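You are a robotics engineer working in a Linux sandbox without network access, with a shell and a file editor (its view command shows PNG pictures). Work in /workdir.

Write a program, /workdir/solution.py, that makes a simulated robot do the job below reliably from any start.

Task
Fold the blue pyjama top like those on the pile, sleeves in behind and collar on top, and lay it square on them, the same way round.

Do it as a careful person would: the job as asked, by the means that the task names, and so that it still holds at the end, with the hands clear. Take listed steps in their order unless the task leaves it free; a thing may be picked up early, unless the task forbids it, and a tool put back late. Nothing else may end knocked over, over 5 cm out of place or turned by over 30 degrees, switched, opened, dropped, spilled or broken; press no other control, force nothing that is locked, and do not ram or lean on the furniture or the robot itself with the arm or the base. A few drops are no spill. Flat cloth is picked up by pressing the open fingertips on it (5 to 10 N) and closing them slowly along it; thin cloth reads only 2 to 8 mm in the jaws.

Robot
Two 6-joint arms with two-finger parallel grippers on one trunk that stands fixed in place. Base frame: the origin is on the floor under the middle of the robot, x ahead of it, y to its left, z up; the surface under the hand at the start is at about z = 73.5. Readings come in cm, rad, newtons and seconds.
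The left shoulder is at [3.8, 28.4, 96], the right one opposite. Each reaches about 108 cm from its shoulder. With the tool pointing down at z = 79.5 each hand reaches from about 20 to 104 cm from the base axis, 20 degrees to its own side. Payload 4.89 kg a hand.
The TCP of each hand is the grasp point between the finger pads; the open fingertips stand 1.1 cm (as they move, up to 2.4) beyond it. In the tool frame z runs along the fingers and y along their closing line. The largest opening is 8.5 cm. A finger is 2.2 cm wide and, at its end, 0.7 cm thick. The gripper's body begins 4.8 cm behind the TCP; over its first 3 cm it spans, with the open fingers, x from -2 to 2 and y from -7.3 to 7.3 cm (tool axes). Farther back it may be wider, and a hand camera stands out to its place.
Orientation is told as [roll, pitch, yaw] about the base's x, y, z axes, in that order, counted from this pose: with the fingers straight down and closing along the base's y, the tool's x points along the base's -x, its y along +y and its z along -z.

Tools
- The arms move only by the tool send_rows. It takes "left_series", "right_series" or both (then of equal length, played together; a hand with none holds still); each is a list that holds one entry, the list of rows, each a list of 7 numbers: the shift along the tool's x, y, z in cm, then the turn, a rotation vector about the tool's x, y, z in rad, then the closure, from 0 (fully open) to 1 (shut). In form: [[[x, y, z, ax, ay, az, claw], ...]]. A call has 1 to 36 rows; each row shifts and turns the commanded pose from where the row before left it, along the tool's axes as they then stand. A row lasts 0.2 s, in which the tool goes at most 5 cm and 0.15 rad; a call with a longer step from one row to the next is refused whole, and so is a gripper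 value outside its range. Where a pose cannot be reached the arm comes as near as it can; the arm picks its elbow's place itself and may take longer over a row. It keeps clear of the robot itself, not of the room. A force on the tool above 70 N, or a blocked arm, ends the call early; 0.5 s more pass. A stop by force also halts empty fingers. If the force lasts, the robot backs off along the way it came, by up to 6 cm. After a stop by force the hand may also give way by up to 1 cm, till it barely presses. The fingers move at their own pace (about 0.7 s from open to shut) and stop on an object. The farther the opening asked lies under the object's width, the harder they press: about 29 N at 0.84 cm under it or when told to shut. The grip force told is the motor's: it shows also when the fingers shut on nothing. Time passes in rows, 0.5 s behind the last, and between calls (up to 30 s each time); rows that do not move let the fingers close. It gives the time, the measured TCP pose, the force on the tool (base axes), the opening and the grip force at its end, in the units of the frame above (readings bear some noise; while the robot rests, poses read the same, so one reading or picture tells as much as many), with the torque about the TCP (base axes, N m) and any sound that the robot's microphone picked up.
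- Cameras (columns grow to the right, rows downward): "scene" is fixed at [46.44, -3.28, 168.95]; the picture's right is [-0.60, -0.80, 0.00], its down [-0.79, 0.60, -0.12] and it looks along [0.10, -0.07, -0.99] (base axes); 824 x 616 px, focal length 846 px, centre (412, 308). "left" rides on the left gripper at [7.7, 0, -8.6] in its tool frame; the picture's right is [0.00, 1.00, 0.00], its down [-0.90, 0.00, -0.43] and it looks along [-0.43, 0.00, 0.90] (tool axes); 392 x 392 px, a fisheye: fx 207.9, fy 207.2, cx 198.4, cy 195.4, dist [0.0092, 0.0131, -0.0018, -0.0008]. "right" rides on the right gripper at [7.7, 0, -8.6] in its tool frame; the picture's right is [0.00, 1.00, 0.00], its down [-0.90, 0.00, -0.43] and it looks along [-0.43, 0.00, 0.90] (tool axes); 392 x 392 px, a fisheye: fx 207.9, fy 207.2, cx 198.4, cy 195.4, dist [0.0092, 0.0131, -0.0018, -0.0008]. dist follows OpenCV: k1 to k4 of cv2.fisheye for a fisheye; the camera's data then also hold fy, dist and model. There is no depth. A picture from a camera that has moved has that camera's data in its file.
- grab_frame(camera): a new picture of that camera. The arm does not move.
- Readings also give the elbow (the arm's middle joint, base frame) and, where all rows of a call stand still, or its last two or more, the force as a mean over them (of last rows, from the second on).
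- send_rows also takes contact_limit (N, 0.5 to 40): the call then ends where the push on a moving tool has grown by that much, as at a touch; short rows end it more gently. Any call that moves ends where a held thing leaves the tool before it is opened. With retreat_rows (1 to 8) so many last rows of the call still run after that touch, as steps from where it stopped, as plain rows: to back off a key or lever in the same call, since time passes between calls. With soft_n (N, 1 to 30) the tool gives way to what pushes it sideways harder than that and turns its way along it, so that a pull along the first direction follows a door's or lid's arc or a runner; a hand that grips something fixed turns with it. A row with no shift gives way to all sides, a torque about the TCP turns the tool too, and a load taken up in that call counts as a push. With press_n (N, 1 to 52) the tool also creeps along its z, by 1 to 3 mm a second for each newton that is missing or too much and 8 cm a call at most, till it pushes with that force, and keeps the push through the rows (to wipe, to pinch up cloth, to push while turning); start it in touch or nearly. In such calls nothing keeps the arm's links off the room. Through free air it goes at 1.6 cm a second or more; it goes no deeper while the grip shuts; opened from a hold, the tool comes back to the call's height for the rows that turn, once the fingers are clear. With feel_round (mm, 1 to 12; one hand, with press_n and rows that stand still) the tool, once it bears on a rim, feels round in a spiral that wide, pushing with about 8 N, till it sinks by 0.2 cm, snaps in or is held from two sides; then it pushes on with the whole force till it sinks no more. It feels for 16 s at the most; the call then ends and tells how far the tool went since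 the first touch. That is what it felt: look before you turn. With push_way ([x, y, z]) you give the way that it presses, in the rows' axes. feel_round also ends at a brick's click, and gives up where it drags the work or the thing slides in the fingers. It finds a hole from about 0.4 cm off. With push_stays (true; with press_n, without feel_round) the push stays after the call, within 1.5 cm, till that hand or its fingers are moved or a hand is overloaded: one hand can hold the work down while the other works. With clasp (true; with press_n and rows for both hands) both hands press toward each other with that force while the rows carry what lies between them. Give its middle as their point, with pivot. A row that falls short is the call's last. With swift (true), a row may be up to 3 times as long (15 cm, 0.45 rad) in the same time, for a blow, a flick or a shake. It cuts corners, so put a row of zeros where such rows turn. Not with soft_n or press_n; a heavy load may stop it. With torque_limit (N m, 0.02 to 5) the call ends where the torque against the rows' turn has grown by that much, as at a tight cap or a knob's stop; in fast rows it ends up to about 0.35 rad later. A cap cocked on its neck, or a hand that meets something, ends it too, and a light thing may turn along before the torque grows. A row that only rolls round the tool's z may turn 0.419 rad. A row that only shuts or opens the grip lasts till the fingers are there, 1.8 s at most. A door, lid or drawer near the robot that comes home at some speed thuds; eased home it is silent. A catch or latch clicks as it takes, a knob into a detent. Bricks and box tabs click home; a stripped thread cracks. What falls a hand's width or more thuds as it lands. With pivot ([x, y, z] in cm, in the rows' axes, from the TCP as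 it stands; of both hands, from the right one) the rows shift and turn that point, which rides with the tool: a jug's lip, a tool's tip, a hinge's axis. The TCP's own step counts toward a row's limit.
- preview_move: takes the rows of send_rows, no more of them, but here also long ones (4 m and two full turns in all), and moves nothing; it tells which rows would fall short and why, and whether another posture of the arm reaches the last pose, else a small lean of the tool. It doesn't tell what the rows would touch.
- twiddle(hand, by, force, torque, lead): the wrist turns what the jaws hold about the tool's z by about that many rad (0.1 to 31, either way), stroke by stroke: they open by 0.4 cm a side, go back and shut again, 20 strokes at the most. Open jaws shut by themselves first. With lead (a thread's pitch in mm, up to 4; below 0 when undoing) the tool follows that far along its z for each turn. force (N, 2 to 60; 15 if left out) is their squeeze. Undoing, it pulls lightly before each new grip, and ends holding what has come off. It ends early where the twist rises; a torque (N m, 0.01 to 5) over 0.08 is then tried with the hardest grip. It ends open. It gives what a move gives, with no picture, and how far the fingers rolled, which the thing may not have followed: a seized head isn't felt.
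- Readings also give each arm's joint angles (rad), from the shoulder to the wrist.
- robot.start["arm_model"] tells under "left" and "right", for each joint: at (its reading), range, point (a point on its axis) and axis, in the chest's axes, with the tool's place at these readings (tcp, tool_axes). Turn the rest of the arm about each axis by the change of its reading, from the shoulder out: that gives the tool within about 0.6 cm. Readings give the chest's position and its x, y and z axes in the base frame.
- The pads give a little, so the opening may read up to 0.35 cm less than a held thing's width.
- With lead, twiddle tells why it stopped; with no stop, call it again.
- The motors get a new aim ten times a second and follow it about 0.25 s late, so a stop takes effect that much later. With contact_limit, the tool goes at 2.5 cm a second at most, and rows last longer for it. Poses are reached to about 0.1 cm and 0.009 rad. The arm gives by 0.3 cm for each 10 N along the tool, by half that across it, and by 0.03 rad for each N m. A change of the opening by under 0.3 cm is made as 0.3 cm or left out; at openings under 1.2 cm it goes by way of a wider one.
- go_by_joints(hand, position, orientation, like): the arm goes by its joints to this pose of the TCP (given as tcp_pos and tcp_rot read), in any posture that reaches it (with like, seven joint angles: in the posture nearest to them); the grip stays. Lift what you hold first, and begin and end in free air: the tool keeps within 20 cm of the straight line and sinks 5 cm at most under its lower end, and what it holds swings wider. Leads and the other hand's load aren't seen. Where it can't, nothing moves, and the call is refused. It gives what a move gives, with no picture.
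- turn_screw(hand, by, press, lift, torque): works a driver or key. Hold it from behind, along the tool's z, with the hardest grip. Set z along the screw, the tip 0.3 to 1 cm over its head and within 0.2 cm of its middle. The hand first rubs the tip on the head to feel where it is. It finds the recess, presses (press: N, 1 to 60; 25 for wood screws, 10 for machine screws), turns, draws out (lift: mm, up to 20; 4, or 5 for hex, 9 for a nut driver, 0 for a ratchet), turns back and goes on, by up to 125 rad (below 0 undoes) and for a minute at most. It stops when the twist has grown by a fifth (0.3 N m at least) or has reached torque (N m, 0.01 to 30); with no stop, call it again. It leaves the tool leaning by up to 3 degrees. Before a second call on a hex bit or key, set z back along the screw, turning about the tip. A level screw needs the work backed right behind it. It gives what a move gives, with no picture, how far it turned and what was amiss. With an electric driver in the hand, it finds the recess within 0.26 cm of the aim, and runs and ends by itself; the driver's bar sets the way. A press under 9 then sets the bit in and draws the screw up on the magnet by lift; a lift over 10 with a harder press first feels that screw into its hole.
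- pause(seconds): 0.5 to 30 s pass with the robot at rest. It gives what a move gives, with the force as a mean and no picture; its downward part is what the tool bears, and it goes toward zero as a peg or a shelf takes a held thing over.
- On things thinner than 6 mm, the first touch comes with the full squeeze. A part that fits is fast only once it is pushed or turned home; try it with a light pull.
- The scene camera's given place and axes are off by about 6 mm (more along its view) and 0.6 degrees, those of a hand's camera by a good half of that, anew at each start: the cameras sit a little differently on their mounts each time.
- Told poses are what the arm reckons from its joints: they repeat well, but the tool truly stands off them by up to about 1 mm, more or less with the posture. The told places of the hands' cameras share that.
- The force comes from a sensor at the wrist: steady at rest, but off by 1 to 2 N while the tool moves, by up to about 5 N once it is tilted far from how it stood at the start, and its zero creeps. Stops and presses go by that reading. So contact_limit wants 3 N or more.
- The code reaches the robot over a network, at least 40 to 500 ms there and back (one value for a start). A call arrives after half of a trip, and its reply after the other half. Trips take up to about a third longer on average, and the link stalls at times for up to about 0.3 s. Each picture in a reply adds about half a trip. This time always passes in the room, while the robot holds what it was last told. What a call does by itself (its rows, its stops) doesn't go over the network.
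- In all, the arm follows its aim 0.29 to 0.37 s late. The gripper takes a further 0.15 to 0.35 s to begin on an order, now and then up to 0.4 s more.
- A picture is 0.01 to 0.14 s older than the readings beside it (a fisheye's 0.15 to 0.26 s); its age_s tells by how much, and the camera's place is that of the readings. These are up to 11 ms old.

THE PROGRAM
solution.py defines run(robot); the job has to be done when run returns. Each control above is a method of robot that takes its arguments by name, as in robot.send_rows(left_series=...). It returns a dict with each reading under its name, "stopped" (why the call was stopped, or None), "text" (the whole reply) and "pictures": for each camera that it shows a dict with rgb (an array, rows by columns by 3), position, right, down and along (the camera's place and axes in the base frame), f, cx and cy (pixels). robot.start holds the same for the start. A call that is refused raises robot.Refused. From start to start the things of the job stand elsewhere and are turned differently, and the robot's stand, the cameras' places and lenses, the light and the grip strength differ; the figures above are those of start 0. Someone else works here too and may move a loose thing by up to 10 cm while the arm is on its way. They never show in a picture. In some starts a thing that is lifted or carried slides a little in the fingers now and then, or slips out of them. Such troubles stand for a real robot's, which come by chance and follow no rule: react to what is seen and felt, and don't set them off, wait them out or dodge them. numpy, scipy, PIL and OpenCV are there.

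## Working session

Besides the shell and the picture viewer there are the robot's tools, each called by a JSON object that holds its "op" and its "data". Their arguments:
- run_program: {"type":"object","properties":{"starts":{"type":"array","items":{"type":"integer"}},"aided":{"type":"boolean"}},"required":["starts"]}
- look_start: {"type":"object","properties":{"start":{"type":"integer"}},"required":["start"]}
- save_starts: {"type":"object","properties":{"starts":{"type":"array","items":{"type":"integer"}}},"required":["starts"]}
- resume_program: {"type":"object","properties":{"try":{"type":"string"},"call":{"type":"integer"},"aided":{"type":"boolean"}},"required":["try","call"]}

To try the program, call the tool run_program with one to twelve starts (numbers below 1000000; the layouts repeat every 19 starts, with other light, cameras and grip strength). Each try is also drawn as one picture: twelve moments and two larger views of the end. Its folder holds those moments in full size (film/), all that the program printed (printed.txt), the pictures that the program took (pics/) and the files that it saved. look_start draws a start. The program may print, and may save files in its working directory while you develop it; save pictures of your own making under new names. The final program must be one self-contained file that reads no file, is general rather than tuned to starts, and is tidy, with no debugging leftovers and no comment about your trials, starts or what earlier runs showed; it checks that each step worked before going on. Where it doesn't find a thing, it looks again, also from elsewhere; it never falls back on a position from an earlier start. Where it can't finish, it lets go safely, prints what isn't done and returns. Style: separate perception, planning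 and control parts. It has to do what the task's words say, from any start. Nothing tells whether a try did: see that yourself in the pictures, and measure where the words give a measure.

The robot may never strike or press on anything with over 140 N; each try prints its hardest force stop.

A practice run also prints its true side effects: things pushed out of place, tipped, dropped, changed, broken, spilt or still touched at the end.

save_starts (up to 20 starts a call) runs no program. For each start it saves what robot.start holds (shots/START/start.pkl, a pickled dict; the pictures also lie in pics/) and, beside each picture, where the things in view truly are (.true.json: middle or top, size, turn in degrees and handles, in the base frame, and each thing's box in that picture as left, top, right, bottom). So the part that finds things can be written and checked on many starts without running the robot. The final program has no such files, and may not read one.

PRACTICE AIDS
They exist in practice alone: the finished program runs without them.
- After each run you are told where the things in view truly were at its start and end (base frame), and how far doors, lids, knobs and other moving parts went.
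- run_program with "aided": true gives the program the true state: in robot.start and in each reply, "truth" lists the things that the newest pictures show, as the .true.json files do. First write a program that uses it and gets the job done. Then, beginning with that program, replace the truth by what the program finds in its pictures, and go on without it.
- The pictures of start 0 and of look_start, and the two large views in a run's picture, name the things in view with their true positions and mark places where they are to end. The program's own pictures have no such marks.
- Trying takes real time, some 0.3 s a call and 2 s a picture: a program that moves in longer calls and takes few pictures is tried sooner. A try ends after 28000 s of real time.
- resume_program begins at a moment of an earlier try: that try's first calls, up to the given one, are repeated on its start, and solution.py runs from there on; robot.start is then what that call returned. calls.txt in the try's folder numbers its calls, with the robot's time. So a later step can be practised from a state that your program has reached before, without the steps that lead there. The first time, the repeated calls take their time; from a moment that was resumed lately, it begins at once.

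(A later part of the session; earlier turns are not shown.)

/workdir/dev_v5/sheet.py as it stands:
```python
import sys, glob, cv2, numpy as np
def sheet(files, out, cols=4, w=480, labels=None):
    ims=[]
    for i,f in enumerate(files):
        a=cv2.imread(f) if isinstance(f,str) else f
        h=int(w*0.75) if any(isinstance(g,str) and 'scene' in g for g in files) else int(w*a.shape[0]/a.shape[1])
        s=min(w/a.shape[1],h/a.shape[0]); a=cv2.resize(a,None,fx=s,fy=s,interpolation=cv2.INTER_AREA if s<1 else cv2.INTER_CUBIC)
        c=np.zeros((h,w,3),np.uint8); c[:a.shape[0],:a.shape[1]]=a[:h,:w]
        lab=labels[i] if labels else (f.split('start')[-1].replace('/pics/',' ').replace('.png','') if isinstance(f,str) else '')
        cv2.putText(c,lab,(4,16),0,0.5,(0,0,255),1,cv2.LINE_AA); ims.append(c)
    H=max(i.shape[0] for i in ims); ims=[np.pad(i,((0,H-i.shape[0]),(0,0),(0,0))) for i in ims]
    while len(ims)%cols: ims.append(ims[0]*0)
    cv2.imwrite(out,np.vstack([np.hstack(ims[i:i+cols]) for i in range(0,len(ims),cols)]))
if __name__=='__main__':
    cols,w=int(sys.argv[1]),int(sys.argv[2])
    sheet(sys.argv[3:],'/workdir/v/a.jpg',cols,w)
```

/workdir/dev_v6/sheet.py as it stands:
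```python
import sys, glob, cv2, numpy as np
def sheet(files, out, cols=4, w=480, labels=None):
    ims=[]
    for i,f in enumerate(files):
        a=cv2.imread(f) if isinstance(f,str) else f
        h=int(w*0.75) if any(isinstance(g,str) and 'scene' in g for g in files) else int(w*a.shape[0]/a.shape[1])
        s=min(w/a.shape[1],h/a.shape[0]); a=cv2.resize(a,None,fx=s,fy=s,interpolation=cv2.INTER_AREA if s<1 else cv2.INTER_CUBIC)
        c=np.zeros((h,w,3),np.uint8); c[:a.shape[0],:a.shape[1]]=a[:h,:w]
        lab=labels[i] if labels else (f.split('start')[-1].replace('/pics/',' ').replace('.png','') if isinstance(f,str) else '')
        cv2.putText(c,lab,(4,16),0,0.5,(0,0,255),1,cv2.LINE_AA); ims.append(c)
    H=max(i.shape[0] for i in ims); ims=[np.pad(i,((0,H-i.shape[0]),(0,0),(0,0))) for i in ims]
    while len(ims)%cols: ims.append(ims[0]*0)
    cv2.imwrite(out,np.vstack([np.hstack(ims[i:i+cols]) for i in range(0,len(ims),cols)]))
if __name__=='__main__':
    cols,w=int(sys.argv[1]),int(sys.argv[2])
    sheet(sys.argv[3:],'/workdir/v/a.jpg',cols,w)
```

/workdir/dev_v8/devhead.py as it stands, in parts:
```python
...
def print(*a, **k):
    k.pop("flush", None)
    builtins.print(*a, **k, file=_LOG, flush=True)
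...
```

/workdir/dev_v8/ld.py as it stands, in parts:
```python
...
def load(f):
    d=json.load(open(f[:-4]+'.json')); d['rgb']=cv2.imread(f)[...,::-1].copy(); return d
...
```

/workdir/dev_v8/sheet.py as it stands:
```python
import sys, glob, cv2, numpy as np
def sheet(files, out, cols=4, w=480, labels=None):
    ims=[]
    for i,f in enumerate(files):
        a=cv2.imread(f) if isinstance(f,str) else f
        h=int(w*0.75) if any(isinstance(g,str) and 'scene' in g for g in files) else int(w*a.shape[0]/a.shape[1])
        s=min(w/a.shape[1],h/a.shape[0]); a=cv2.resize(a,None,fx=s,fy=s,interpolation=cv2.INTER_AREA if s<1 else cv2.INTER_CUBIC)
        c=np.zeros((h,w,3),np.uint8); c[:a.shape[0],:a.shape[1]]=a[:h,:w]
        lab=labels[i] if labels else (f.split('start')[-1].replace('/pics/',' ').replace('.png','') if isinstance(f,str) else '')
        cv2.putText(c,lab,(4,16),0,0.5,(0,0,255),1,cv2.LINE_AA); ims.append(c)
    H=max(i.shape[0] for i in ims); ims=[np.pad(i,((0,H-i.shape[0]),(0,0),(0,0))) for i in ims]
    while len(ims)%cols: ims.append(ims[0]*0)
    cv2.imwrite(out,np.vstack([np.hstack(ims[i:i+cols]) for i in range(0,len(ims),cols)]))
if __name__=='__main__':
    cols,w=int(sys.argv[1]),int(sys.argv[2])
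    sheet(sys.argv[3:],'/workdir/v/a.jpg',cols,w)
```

View /workdir/v/a.jpg

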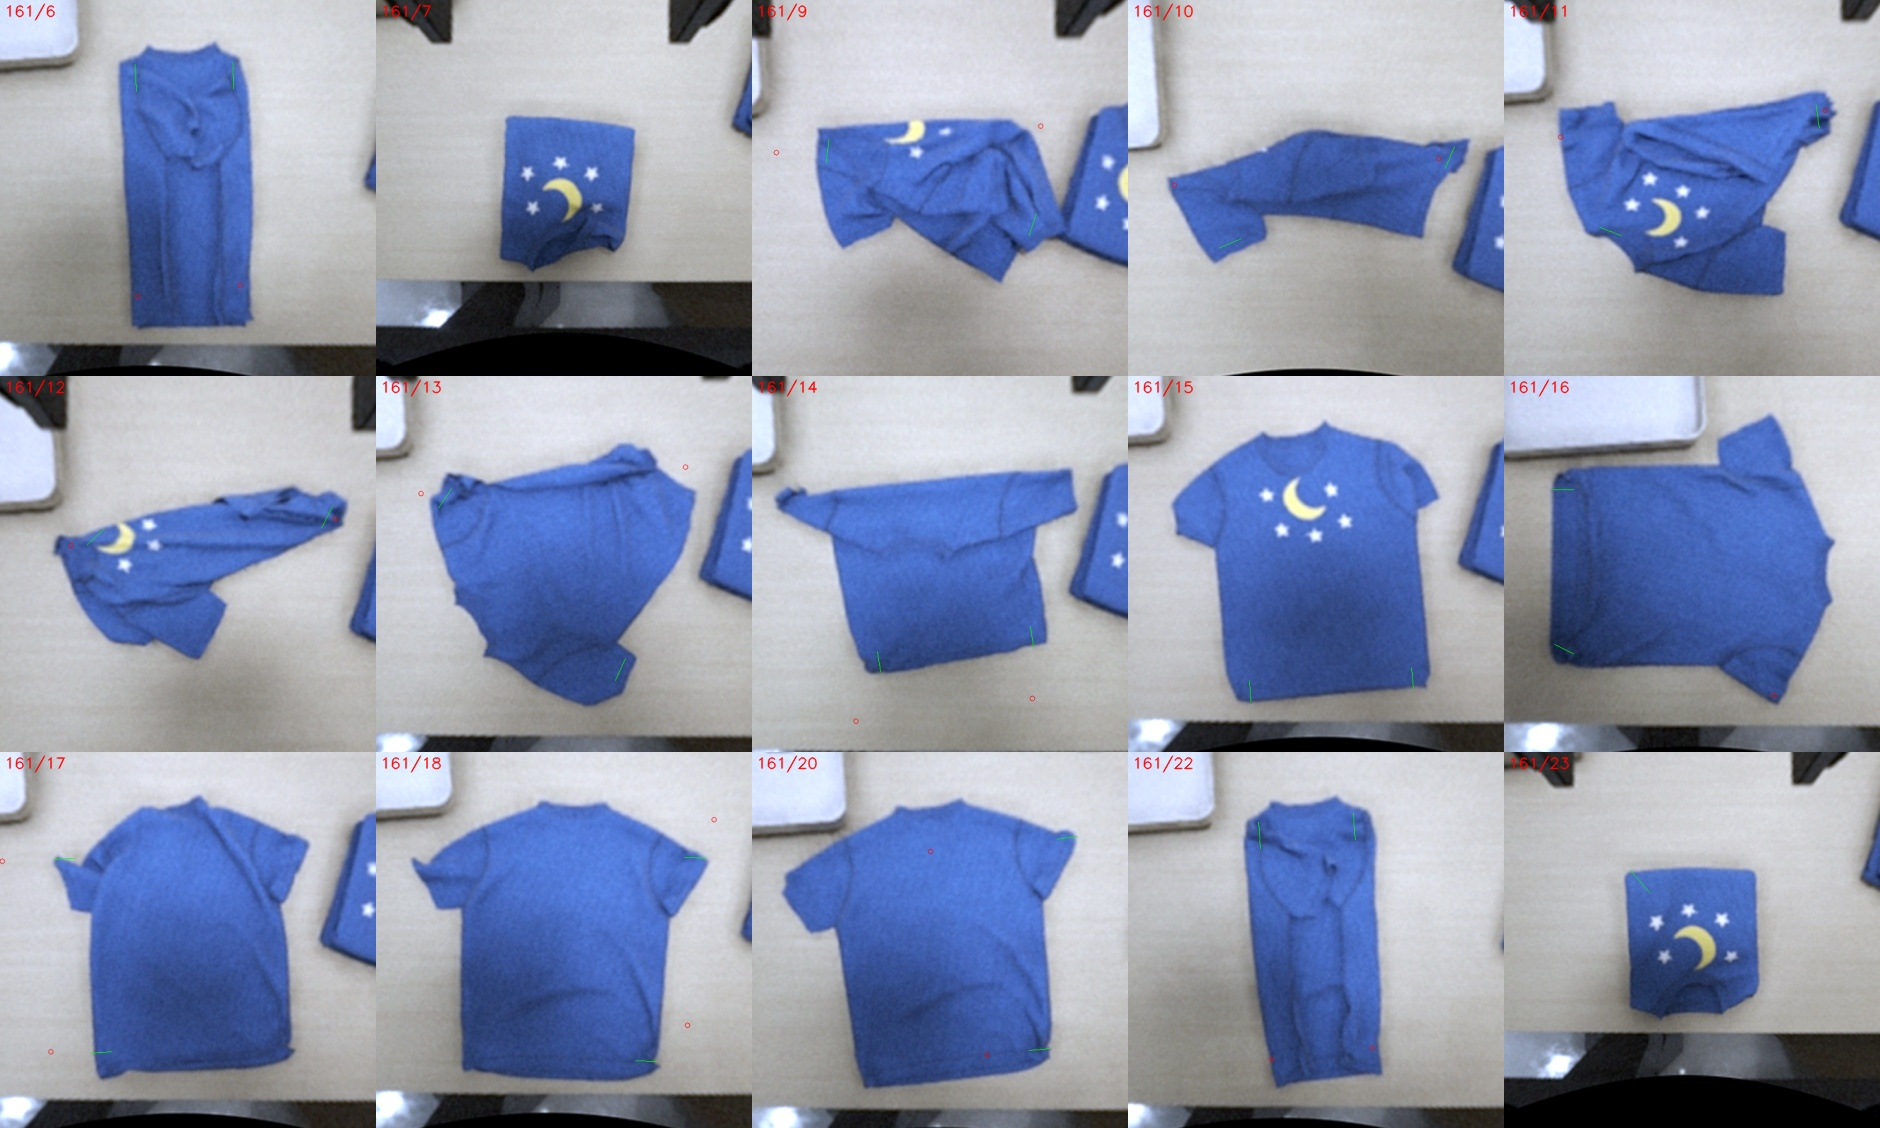

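View /workdir/v/b.jpg

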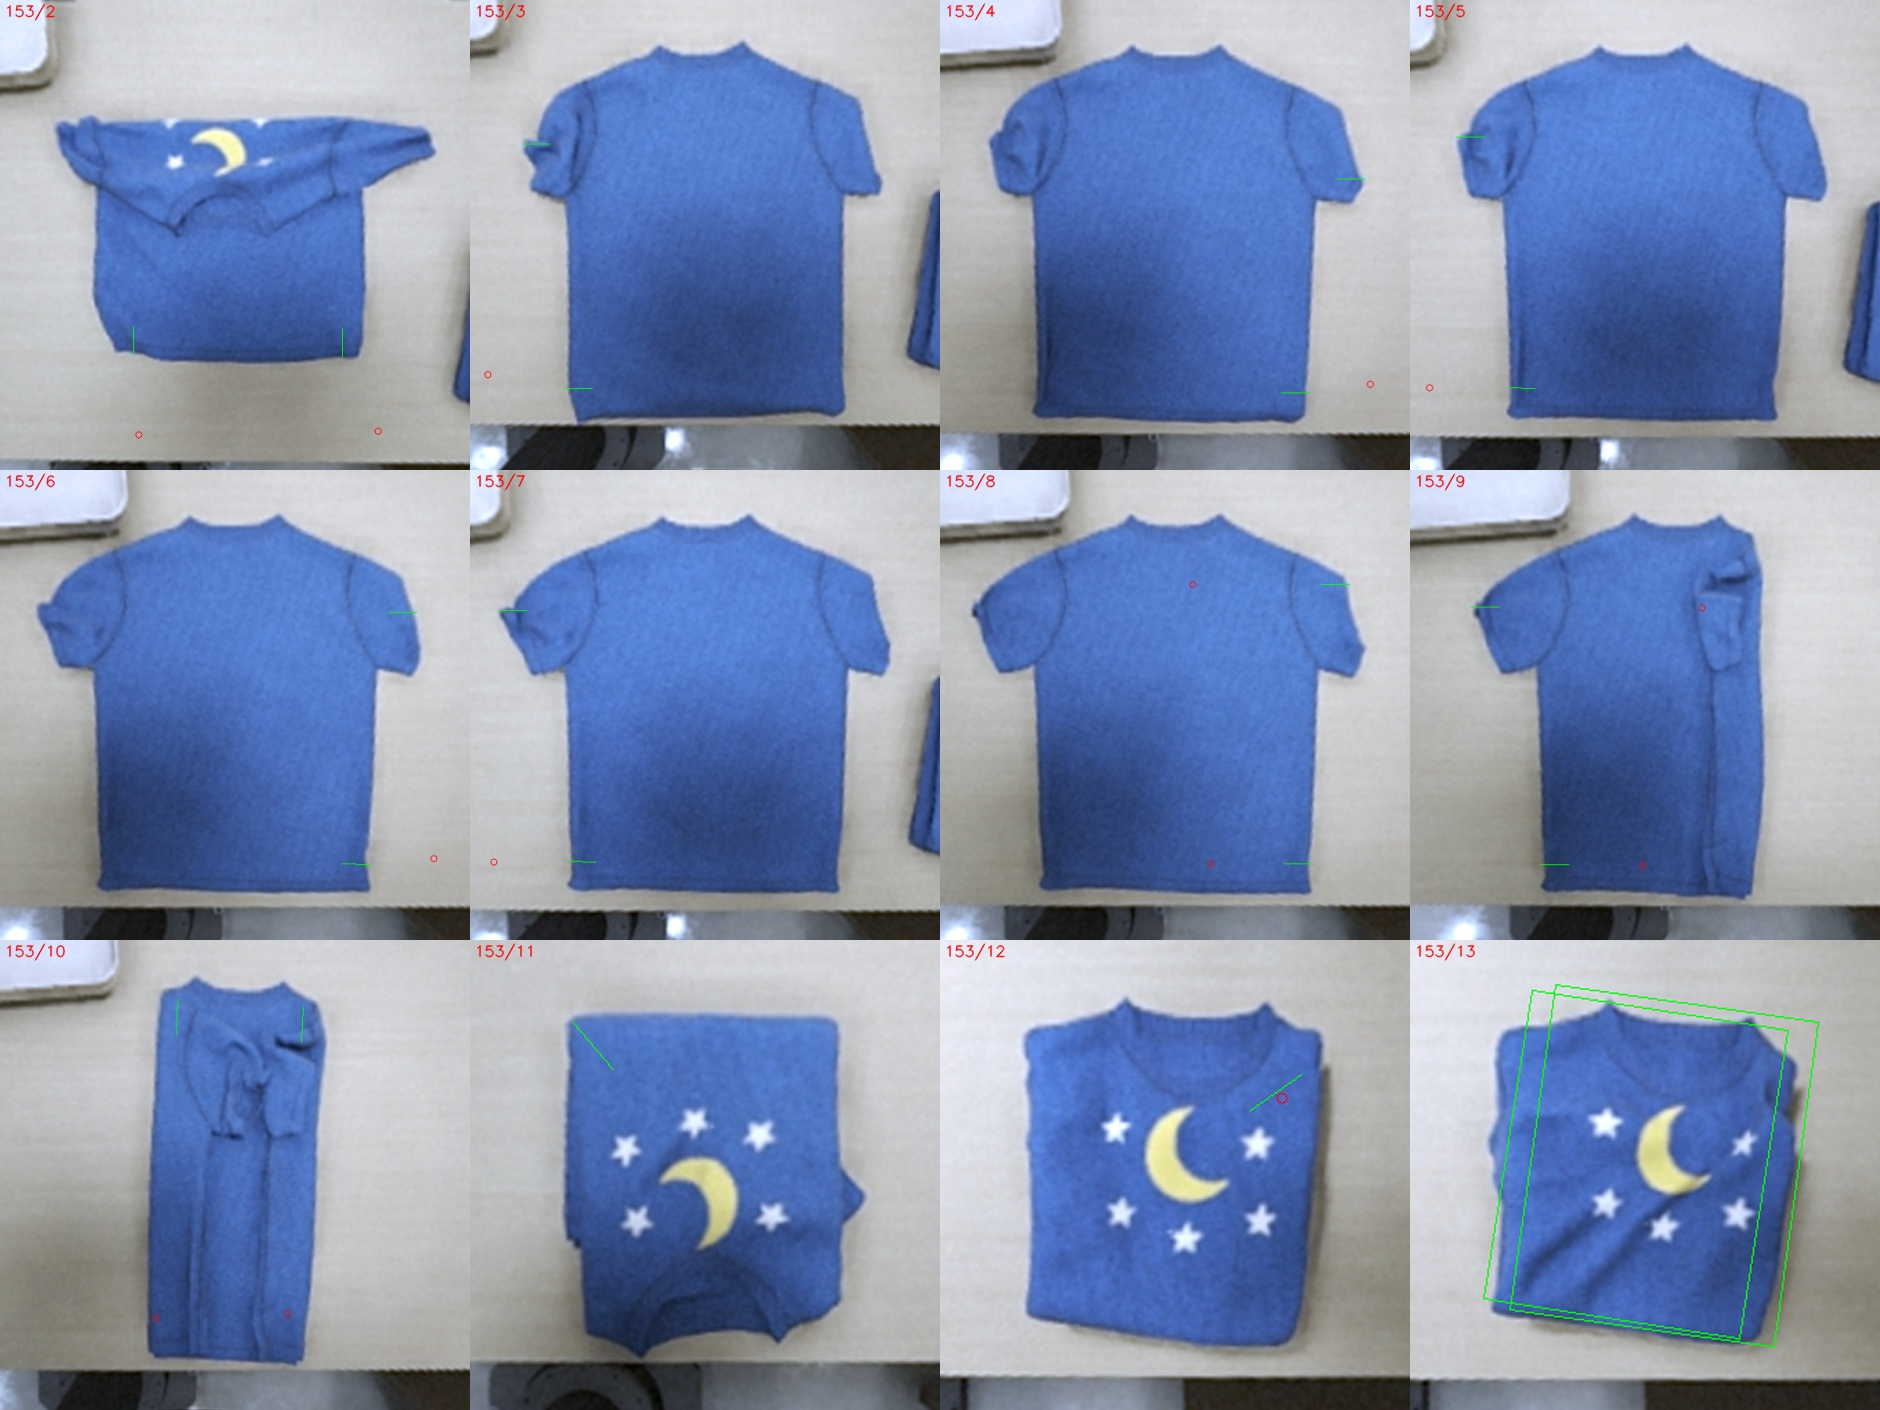

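```bash
cd /workdir/dev; cat > q1.py <<'EOF'
import re,glob,cv2,numpy as np,sys
from sheet import sheet
num=lambda l:[float(x) for x in re.findall(r'-?\d+\.?\d*(?:e-?\d+)?',l)]
R=[]
for run in sys.argv[1].split():
  for d in sorted(glob.glob(f'/workdir/runs/{run}_start*')):
    L=open(d+'/log.txt').read().split('\n')
    for i,l in enumerate(L):
        if l.startswith('INSET'):
            j=next((k for k in range(i,len(L)) if L[k].startswith('VIEW')),None)
            if j is None: continue
            mv=[x for x in L[i:j] if x.startswith('  mv') and '| l' in x and '| r' in x and int(re.search(r'n=(\d+)',x)[1])>12 and re.search(r'\] g0\.',x)]
            if not mv: continue
            a,b=[num(p.split(']')[0]) for p in mv[-1].split('|')[1:3]]
            v=int(L[j].split()[1])
            R.append((b[4],d,v,a,b,num(l)))
R.sort(key=lambda r:-r[0]); ims=[];labs=[]
for r in R:
    a=cv2.imread(f'{r[1]}/o_{r[2]}.png')[170:-170,170:-170]
    ims.append(np.clip((a/255.0)**0.8*275,0,255).astype(np.uint8)); labs.append(f"{r[1].split('start')[1]} l{r[3][4]:.1f},{r[3][5]:.1f} r{r[4][4]:.1f},{r[4][5]:.1f}")
    print(r[1][-12:],np.array(r[3]).round(1),np.array(r[4]).round(1),r[5])
sheet(ims,'/workdir/v/a.jpg',8,240,labs)
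EOF
python3 q1.py "022 024 025"; cat x_5.py; head -20 x_tow.py
```

```text
024_start140 [ 34.8 -18.1  77.5  -1.6  -0.5  -0. ] [ 36.  -32.9  77.5   1.6  -0.    0. ] [0.0, 7.7]
025_start161 [ 31.5 -16.8  77.8  -1.5  -0.4   0.2] [ 33.2 -32.6  77.8   1.6  -0.    0.2] [0.0, 4.4]
025_start161 [ 31.4 -16.5  77.8  -1.5  -0.4   0.2] [ 33.2 -32.   77.8   1.6   0.    0.2] [0.0, 3.1]
/022_start79 [ 35.1 -19.1  77.6  -1.5  -0.5  -0. ] [ 37.8 -34.7  77.4   1.6  -0.   -0. ] [0.0, 2.9]
/022_start83 [33.9 -9.5 77.6 -1.6 -0.7  0. ] [ 34.8 -24.6  77.6   1.5  -0.2   0.2] [0.0, 7.9]
/022_start52 [ 30.8 -10.2  77.2  -1.5  -0.7  -0. ] [ 33.2 -25.2  77.6   1.6  -0.2   0.2] [0.0, 8.5]
/022_start78 [ 34.  -13.1  77.2  -1.5  -0.8   0. ] [ 36.6 -27.8  77.6   1.6  -0.2   0.2] [0.0, 2.5]
/022_start82 [ 32.  -10.3  77.3  -1.6  -0.7   0. ] [ 32.8 -25.7  77.7   1.5  -0.2   0.2] [0.0, 11.2]
/022_start89 [ 34.3 -13.2  77.4  -1.5  -0.8  -0. ] [ 37.  -27.8  77.6   1.6  -0.2   0.2] [0.0, 2.6]
024_start118 [ 31.2 -10.1  77.4  -1.6  -0.7   0. ] [ 32.6 -24.6  77.6   1.6  -0.2   0.2] [0.0, 10.0]
024_start120 [31.1 -9.4 77.3 -1.6 -0.7  0. ] [ 31.5 -24.5  77.5   1.5  -0.2   0.2] [0.0, 8.7]
024_start121 [35.  -9.7 77.5 -1.6 -0.7  0. ] [ 35.4 -24.7  77.6   1.5  -0.2   0.2] [0.0, 8.1]
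024_start124 [ 31.3 -10.5  77.3  -1.6  -0.8  -0. ] [ 32.3 -25.   77.7   1.6  -0.2   0.2] [0.0, 8.3]
024_start130 [ 34.8 -16.6  77.6  -2.   -0.4   0.2] [ 36.6 -31.7  77.7   1.6  -0.2   0.2] [0.2, 4.8]
025_start154 [ 34.1 -13.3  77.7  -1.5  -0.8  -0. ] [ 36.8 -28.3  77.8   1.6  -0.2   0.2] [0.0, 2.4]
025_start156 [31.9 -8.7 77.7 -1.6 -0.7  0. ] [ 31.8 -24.2  77.8   1.5  -0.2   0.2] [0.0, 8.7]
025_start158 [ 31.1 -11.6  77.7  -1.6  -0.7   0. ] [ 32.  -26.5  77.8   1.5  -0.2   0.2] [0.0, 8.9]
025_start159 [34.8 -9.8 77.7 -1.6 -0.7  0. ] [ 35.4 -24.9  77.8   1.5  -0.2   0.2] [0.0, 8.7]
/022_start81 [ 39.7 -13.4  77.5  -1.6  -0.7  -0. ] [ 40.8 -28.3  77.7   1.6  -0.2  -0. ] [0.0, 5.8]
/022_start84 [ 39.7 -11.8  77.4  -1.6  -0.7   0. ] [ 40.4 -27.5  77.6   1.5  -0.2   0. ] [0.0, 8.6]
/022_start87 [ 39.8 -13.6  77.5  -1.6  -0.7  -0. ] [ 41.  -28.9  77.4   1.6  -0.2  -0. ] [0.0, 5.4]
/022_start94 [ 44.5 -15.4  77.4  -1.2  -0.7   0. ] [ 45.2 -31.5  77.5   1.5  -0.2  -0. ] [0.0, 9.4]
024_start122 [ 40.  -11.1  77.4  -1.6  -0.7   0. ] [ 41.  -26.   77.6   1.6  -0.2  -0. ] [0.0, 8.5]
024_start125 [ 40.6 -14.8  77.4  -1.6  -0.7   0. ] [ 40.6 -30.4  77.6   1.5  -0.2  -0. ] [0.0, 6.5]
024_start132 [ 43.4 -15.2  77.5   0.6  -0.7   0. ] [ 43.9 -31.2  77.6   1.5  -0.2  -0. ] [0.0, 8.0]
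024_start141 [ 40.3 -13.8  77.4  -1.6  -0.7   0. ] [ 41.3 -29.5  77.5   1.5  -0.2  -0. ] [0.0, 8.0]
025_start153 [ 35.  -17.1  77.7  -1.6  -0.6   0.4] [ 35.5 -32.2  77.8   1.5  -0.2   0.4] [0.0, 4.5]
025_start155 [33.6 -7.4 77.7 -1.6 -0.7 -0. ] [ 35.1 -22.3  77.8   1.6  -0.2   0. ] [0.0, 8.5]
025_start157 [ 39.1 -13.1  77.7  -1.5  -0.7  -0. ] [ 40.9 -28.8  77.8   1.6  -0.2  -0. ] [0.0, 4.5]
025_start160 [ 41.3 -14.6  77.7  -1.7  -0.7   0.1] [ 41.1 -30.1  77.8   1.5  -0.2   0. ] [0.2, 8.0]
/022_start91 [44.4 -8.2 77.5 -1.6 -0.7  0. ] [ 45.  -23.4  77.6   1.6  -0.5  -0. ] [0.0, 8.7]
025_start151 [ 44.8 -15.4  77.7  -1.1  -0.7   0. ] [ 45.4 -30.8  77.8   1.6  -0.5   0. ] [0.3, 7.4]
/022_start76 [45.7 -1.3 77.5 -1.6 -0.7  0. ] [ 45.1 -16.7  77.4   1.5  -0.7   0. ] [0.5, 6.7]
024_start126 [45.  -1.6 77.7 -1.6 -0.7  0. ] [ 44.3 -17.   77.3   1.5  -0.7   0. ] [0.0, 7.0]
024_start129 [45.4 -7.5 77.5 -1.6 -0.7  0. ] [ 45.2 -23.4  77.4   1.5  -0.7   0. ] [0.0, 9.5]
025_start150 [44.7 -0.1 77.7 -1.6 -0.7  0. ] [ 44.9 -15.5  77.7   1.6  -0.7   0. ] [0.1, 6.5]
025_start152 [44.  -1.1 77.7 -1.6 -0.7  0. ] [ 44.3 -15.9  77.7   1.6  -0.7   0. ] [0.0, 6.5]

ARM0={'stopped': None, 'time': 0.0, 'left_tcp_pos': [54.32, 14.05, 111.06], 'left_tcp_rot': [-0.002, 0.0, 0.0], 'left_force': [0.0, 0.0, 0.0], 'left_torque': [0.0, 0.0, 0.0], 'left_finger_gap': 8.53, 'left_gripper_force': 0.0, 'left_joint angles': [0.281, 0.119, 0.0, 1.527, 1.648, 1.569, 0.281], 'left_elbow': [10.69, 39.89, 138.19], 'right_tcp_pos': [47.69, -41.18, 108.2], 'right_tcp_rot': [0.0, 0.0, 0.0], 'right_force': [0.0, 0.0, 0.0], 'right_torque': [0.0, 0.0, 0.0], 'right_finger_gap': 8.53, 'right_gripper_force': 0.0, 'right_joint angles': [-0.307, -0.223, 0.0, 1.923, 1.7, 1.571, -0.307], 'right_elbow': [-2.7, -38.49, 137.39], 'chest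 position': [-0.02, -0.01, 96.01], 'chest axes': [[1.0, 0.0, 0.0], [0.0, 1.0, 0.0], [0.0, 0.0, 1.0]], 'arm_model': {'left': {'at': [0.28152, 0.11938, 0.0, 1.52664, 1.64742, 1.56923, 0.28135], 'range': [[-2.96706, 2.96706], [-1.65806, 1.95477], [0.0, 0.0], [0.03491, 2.86234], [-1.15192, 4.76475], [-2.96706, 2.96706], [-3.05433, 3.05433]], 'point': [[6.0, 42.0, 0.0], [2.17, 28.74, 0.0], [2.17, 28.74, 0.0], [10.67, 39.92, 42.2], [48.22, 29.06, 39.25], [44.69, 16.86, 39.25], [54.31, 14.06, 29.26]], 'axis': [[0.0, 0.0, -1.0], [0.2778, 0.9606, 0.0], [0.0, 0.0, 0.0], [0.2778, 0.9606, 0.0], [-0.2778, -0.9606, 0.0], [0.9606, -0.2778, 0.0013], [-0.0009, 0.0019, 1.0]], 'slides': [False, False, False, False, False, False, False], 'tcp': [54.32, 14.04, 15.06], 'tool_axes': [[-1.0, 0.0002, -0.0009], [0.0002, 1.0, -0.0019], [0.0009, -0.0019, -1.0]]}, 'right': {'at': [-0.3077, -0.22288, 0.0, 1.92283, 1.6996, 1.57097, -0.30718], 'range': [[-2.96706, 2.96706], [-1.65806, 1.95477], [0.0, 0.0], [0.03491, 2.86234], [-1.15192, 4.76475], [-2.96706, 2.96706], [-3.05433, 3.05433]], 'point': [[6.0, -42.0, 0.0], [10.18, -28.85, 0.0], [10.18, -28.85, 0.0], [-2.74, -38.49, 41.45], [34.31, -50.26, 36.4], [38.16, -38.16, 36.4], [47.68, -41.19, 26.4]], 'axis': [[0.0, 0.0, 1.0], [0.3029, 0.953, 0.0], [0.0, 0.0, 0.0], [0.3029, 0.953, 0.0], [-0.3029, -0.953, 0.0], [-0.953, 0.3029, 0.0003], [-0.0004, 0.0, -1.0]], 'slides': [False, False, False, False, False, False, False], 'tcp': [47.68, -41.19, 12.19], 'tool_axes': [[-1.0, 0.0006, 0.0004], [0.0006, 1.0, 0.0], [-0.0004, 0.0, -1.0]]}}}
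MOUNT={'left':None,'right':np.array([0.050450289536817204, 0.08139491667782695, 0.037694471981098085, -0.0004911599867603545, 0.0005617516464822198, 0.0008530971564757659])}
TABLE=((33.6,102.6,27.6),[[75,-8],[100.4,-8],[100.4,25.4],[75,25.4]])
PILE=(52.7,-62.1)
WHERE=(44,-19)

# ---- tow experiment (resume)
def BOOT(robot, src, table, things):
    import types
    st0 = pickle.load(open(f"/workdir/shots/{START % 19}/start.pkl", "rb")) if False else ARM0
    st = dict(robot.start); st["arm_model"] = st0["arm_model"]; st["chest position"] = st0["chest position"]
    for k, v in st0.items(): st.setdefault(k, v)
    R = types.SimpleNamespace(start=st, send_rows=robot.send_rows, grab_frame=robot.grab_frame, Refused=robot.Refused)
    job = Job(R)
    T = Table.__new__(Table); T.near, T.far, T.left = table; T.right = -120; T.things = [np.array(things, float)]
    job.room.furnish(T)
    return job
def PT(fr):
    return [(x["centre"][:2], x.get("yaw")) for x in truth(fr, "folded pyjama top")]
def run(robot):
    job = BOOT(robot, None, *TABLE)
    A, room, E = job.arms, job.room, job.eyes
    A.mount = MOUNT
    E.check_pile(np.array(PILE), 77.7); E.where = np.array(WHERE)
    shape = E.top(30, TABLE_Z + 1.5)
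```

View /workdir/v/a.jpg

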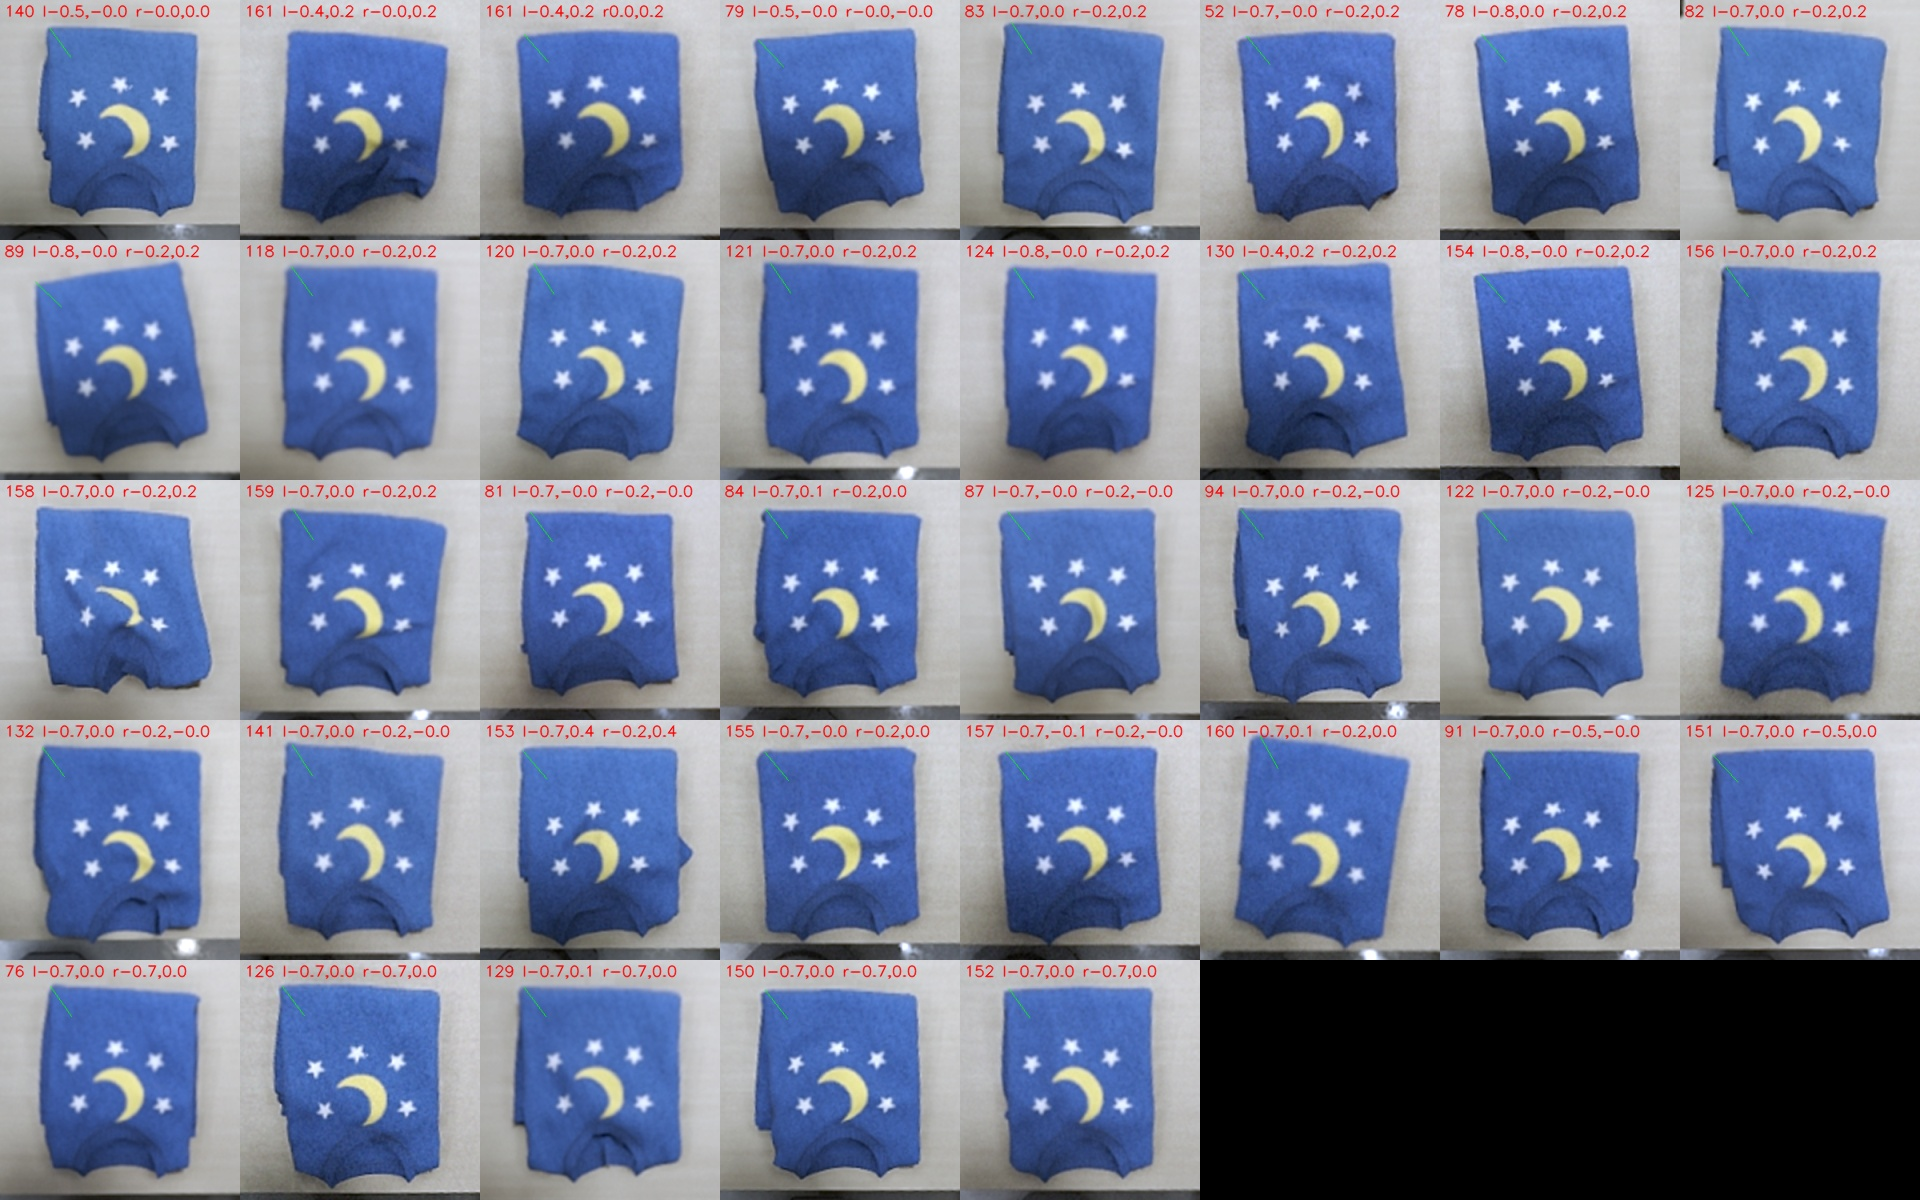

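```bash
cd /workdir/runs; python3 - <<'EOF'
import glob,json,pickle,numpy as np
for s in (153,158,161):
    d=f'025_start{s}'
    calls=[l.split() for l in open(d+'/calls.txt') if 'grab' in l]
    pics=[f for f in sorted(glob.glob(d+'/pics/*.json')) if not f.split('/')[-1].startswith('000') and 'true' not in f]
    pos=[json.load(open(f))['position'] for f in pics]
    out=[]
    for v in range(1,13):
        p=pickle.load(open(f'{d}/cam_{v}.pkl','rb'))
        import cv2
        k=[i for i,q in enumerate(pos) if q==p['position'] and (cv2.imread(pics[i][:-5]+'.png')[...,::-1]==p['rgb']).all()][0]
        out.append((v,calls[k][0],calls[k][1]))
    print(s,out)
EOF
grep -E "^(MOUNT|SITE|PILE)" 025_start153/log.txt 025_start158/log.txt 025_start161/log.txt | cut -c1-200
```

```text
153 [(1, '19', '39.8'), (2, '39', '79.1'), (3, '49', '109.5'), (4, '59', '129.6'), (5, '69', '152.1'), (6, '79', '171.8'), (7, '89', '194.7'), (8, '99', '215.1'), (9, '109', '238.0'), (10, '119', '259.9'), (11, '129', '286.2'), (12, '142', '321.3')]
158 [(1, '19', '41.4'), (2, '37', '79.0'), (3, '47', '106.9'), (4, '57', '129.0'), (5, '67', '155.4'), (6, '77', '176.2'), (7, '87', '201.7'), (8, '97', '222.2'), (9, '107', '249.4'), (10, '117', '272.2'), (11, '127', '297.9'), (12, '129', '300.5')]
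161 [(1, '19', '40.8'), (2, '39', '82.0'), (3, '49', '113.7'), (4, '59', '136.8'), (5, '69', '161.0'), (6, '79', '183.3'), (7, '89', '210.4'), (8, '91', '213.0'), (9, '103', '243.3'), (10, '119', '277.3'), (11, '132', '310.2'), (12, '147', '344.9')]
025_start153/log.txt:MOUNT 4 [ 0.22  0.02 -0.02 -0.   -0.14 -0.12  1.07] 77.13
025_start153/log.txt:PILE [ 45.85 -68.93] -8.6 22.7 x 18.7 top 77.9 []
025_start153/log.txt:SITE [ 30.6 -24. ] 0.0 table [28.6 98.2 22.6] [(array([ 69.53, -13.71]), array([97.77, 21.67]))]
025_start153/log.txt:PILE [ 45.82 -68.92] -8.8 22.6 x 18.7 top 77.9 []
025_start158/log.txt:MOUNT 4 [ 0.03  0.16 -0.06  0.02 -0.3  -0.02 -1.2 ] 77.15
025_start158/log.txt:PILE [ 40.02 -66.93] 1.3 22.7 x 18.7 top 78.0 []
025_start158/log.txt:SITE [ 23.2 -18. ] 0.0 table [19.2 88.  33.2] [(array([59.49, -3.75]), array([87.82, 32.34]))]
025_start161/log.txt:MOUNT 4 [-0.11  0.2   0.01  0.15 -0.32  0.25  1.32] 77.07
025_start161/log.txt:PILE [ 56.06 -63.3 ] -17.7 22.8 x 18.8 top 77.9 []
025_start161/log.txt:SITE [ 27.8 -24. ] 0.09999999999999999 table [23.8 93.4 27.8] [(array([64.48, -9.08]), array([92.97, 26.84]))]
025_start161/log.txt:PILE [ 56.09 -63.42] -16.4 22.8 x 18.8 top 77.9 []
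```

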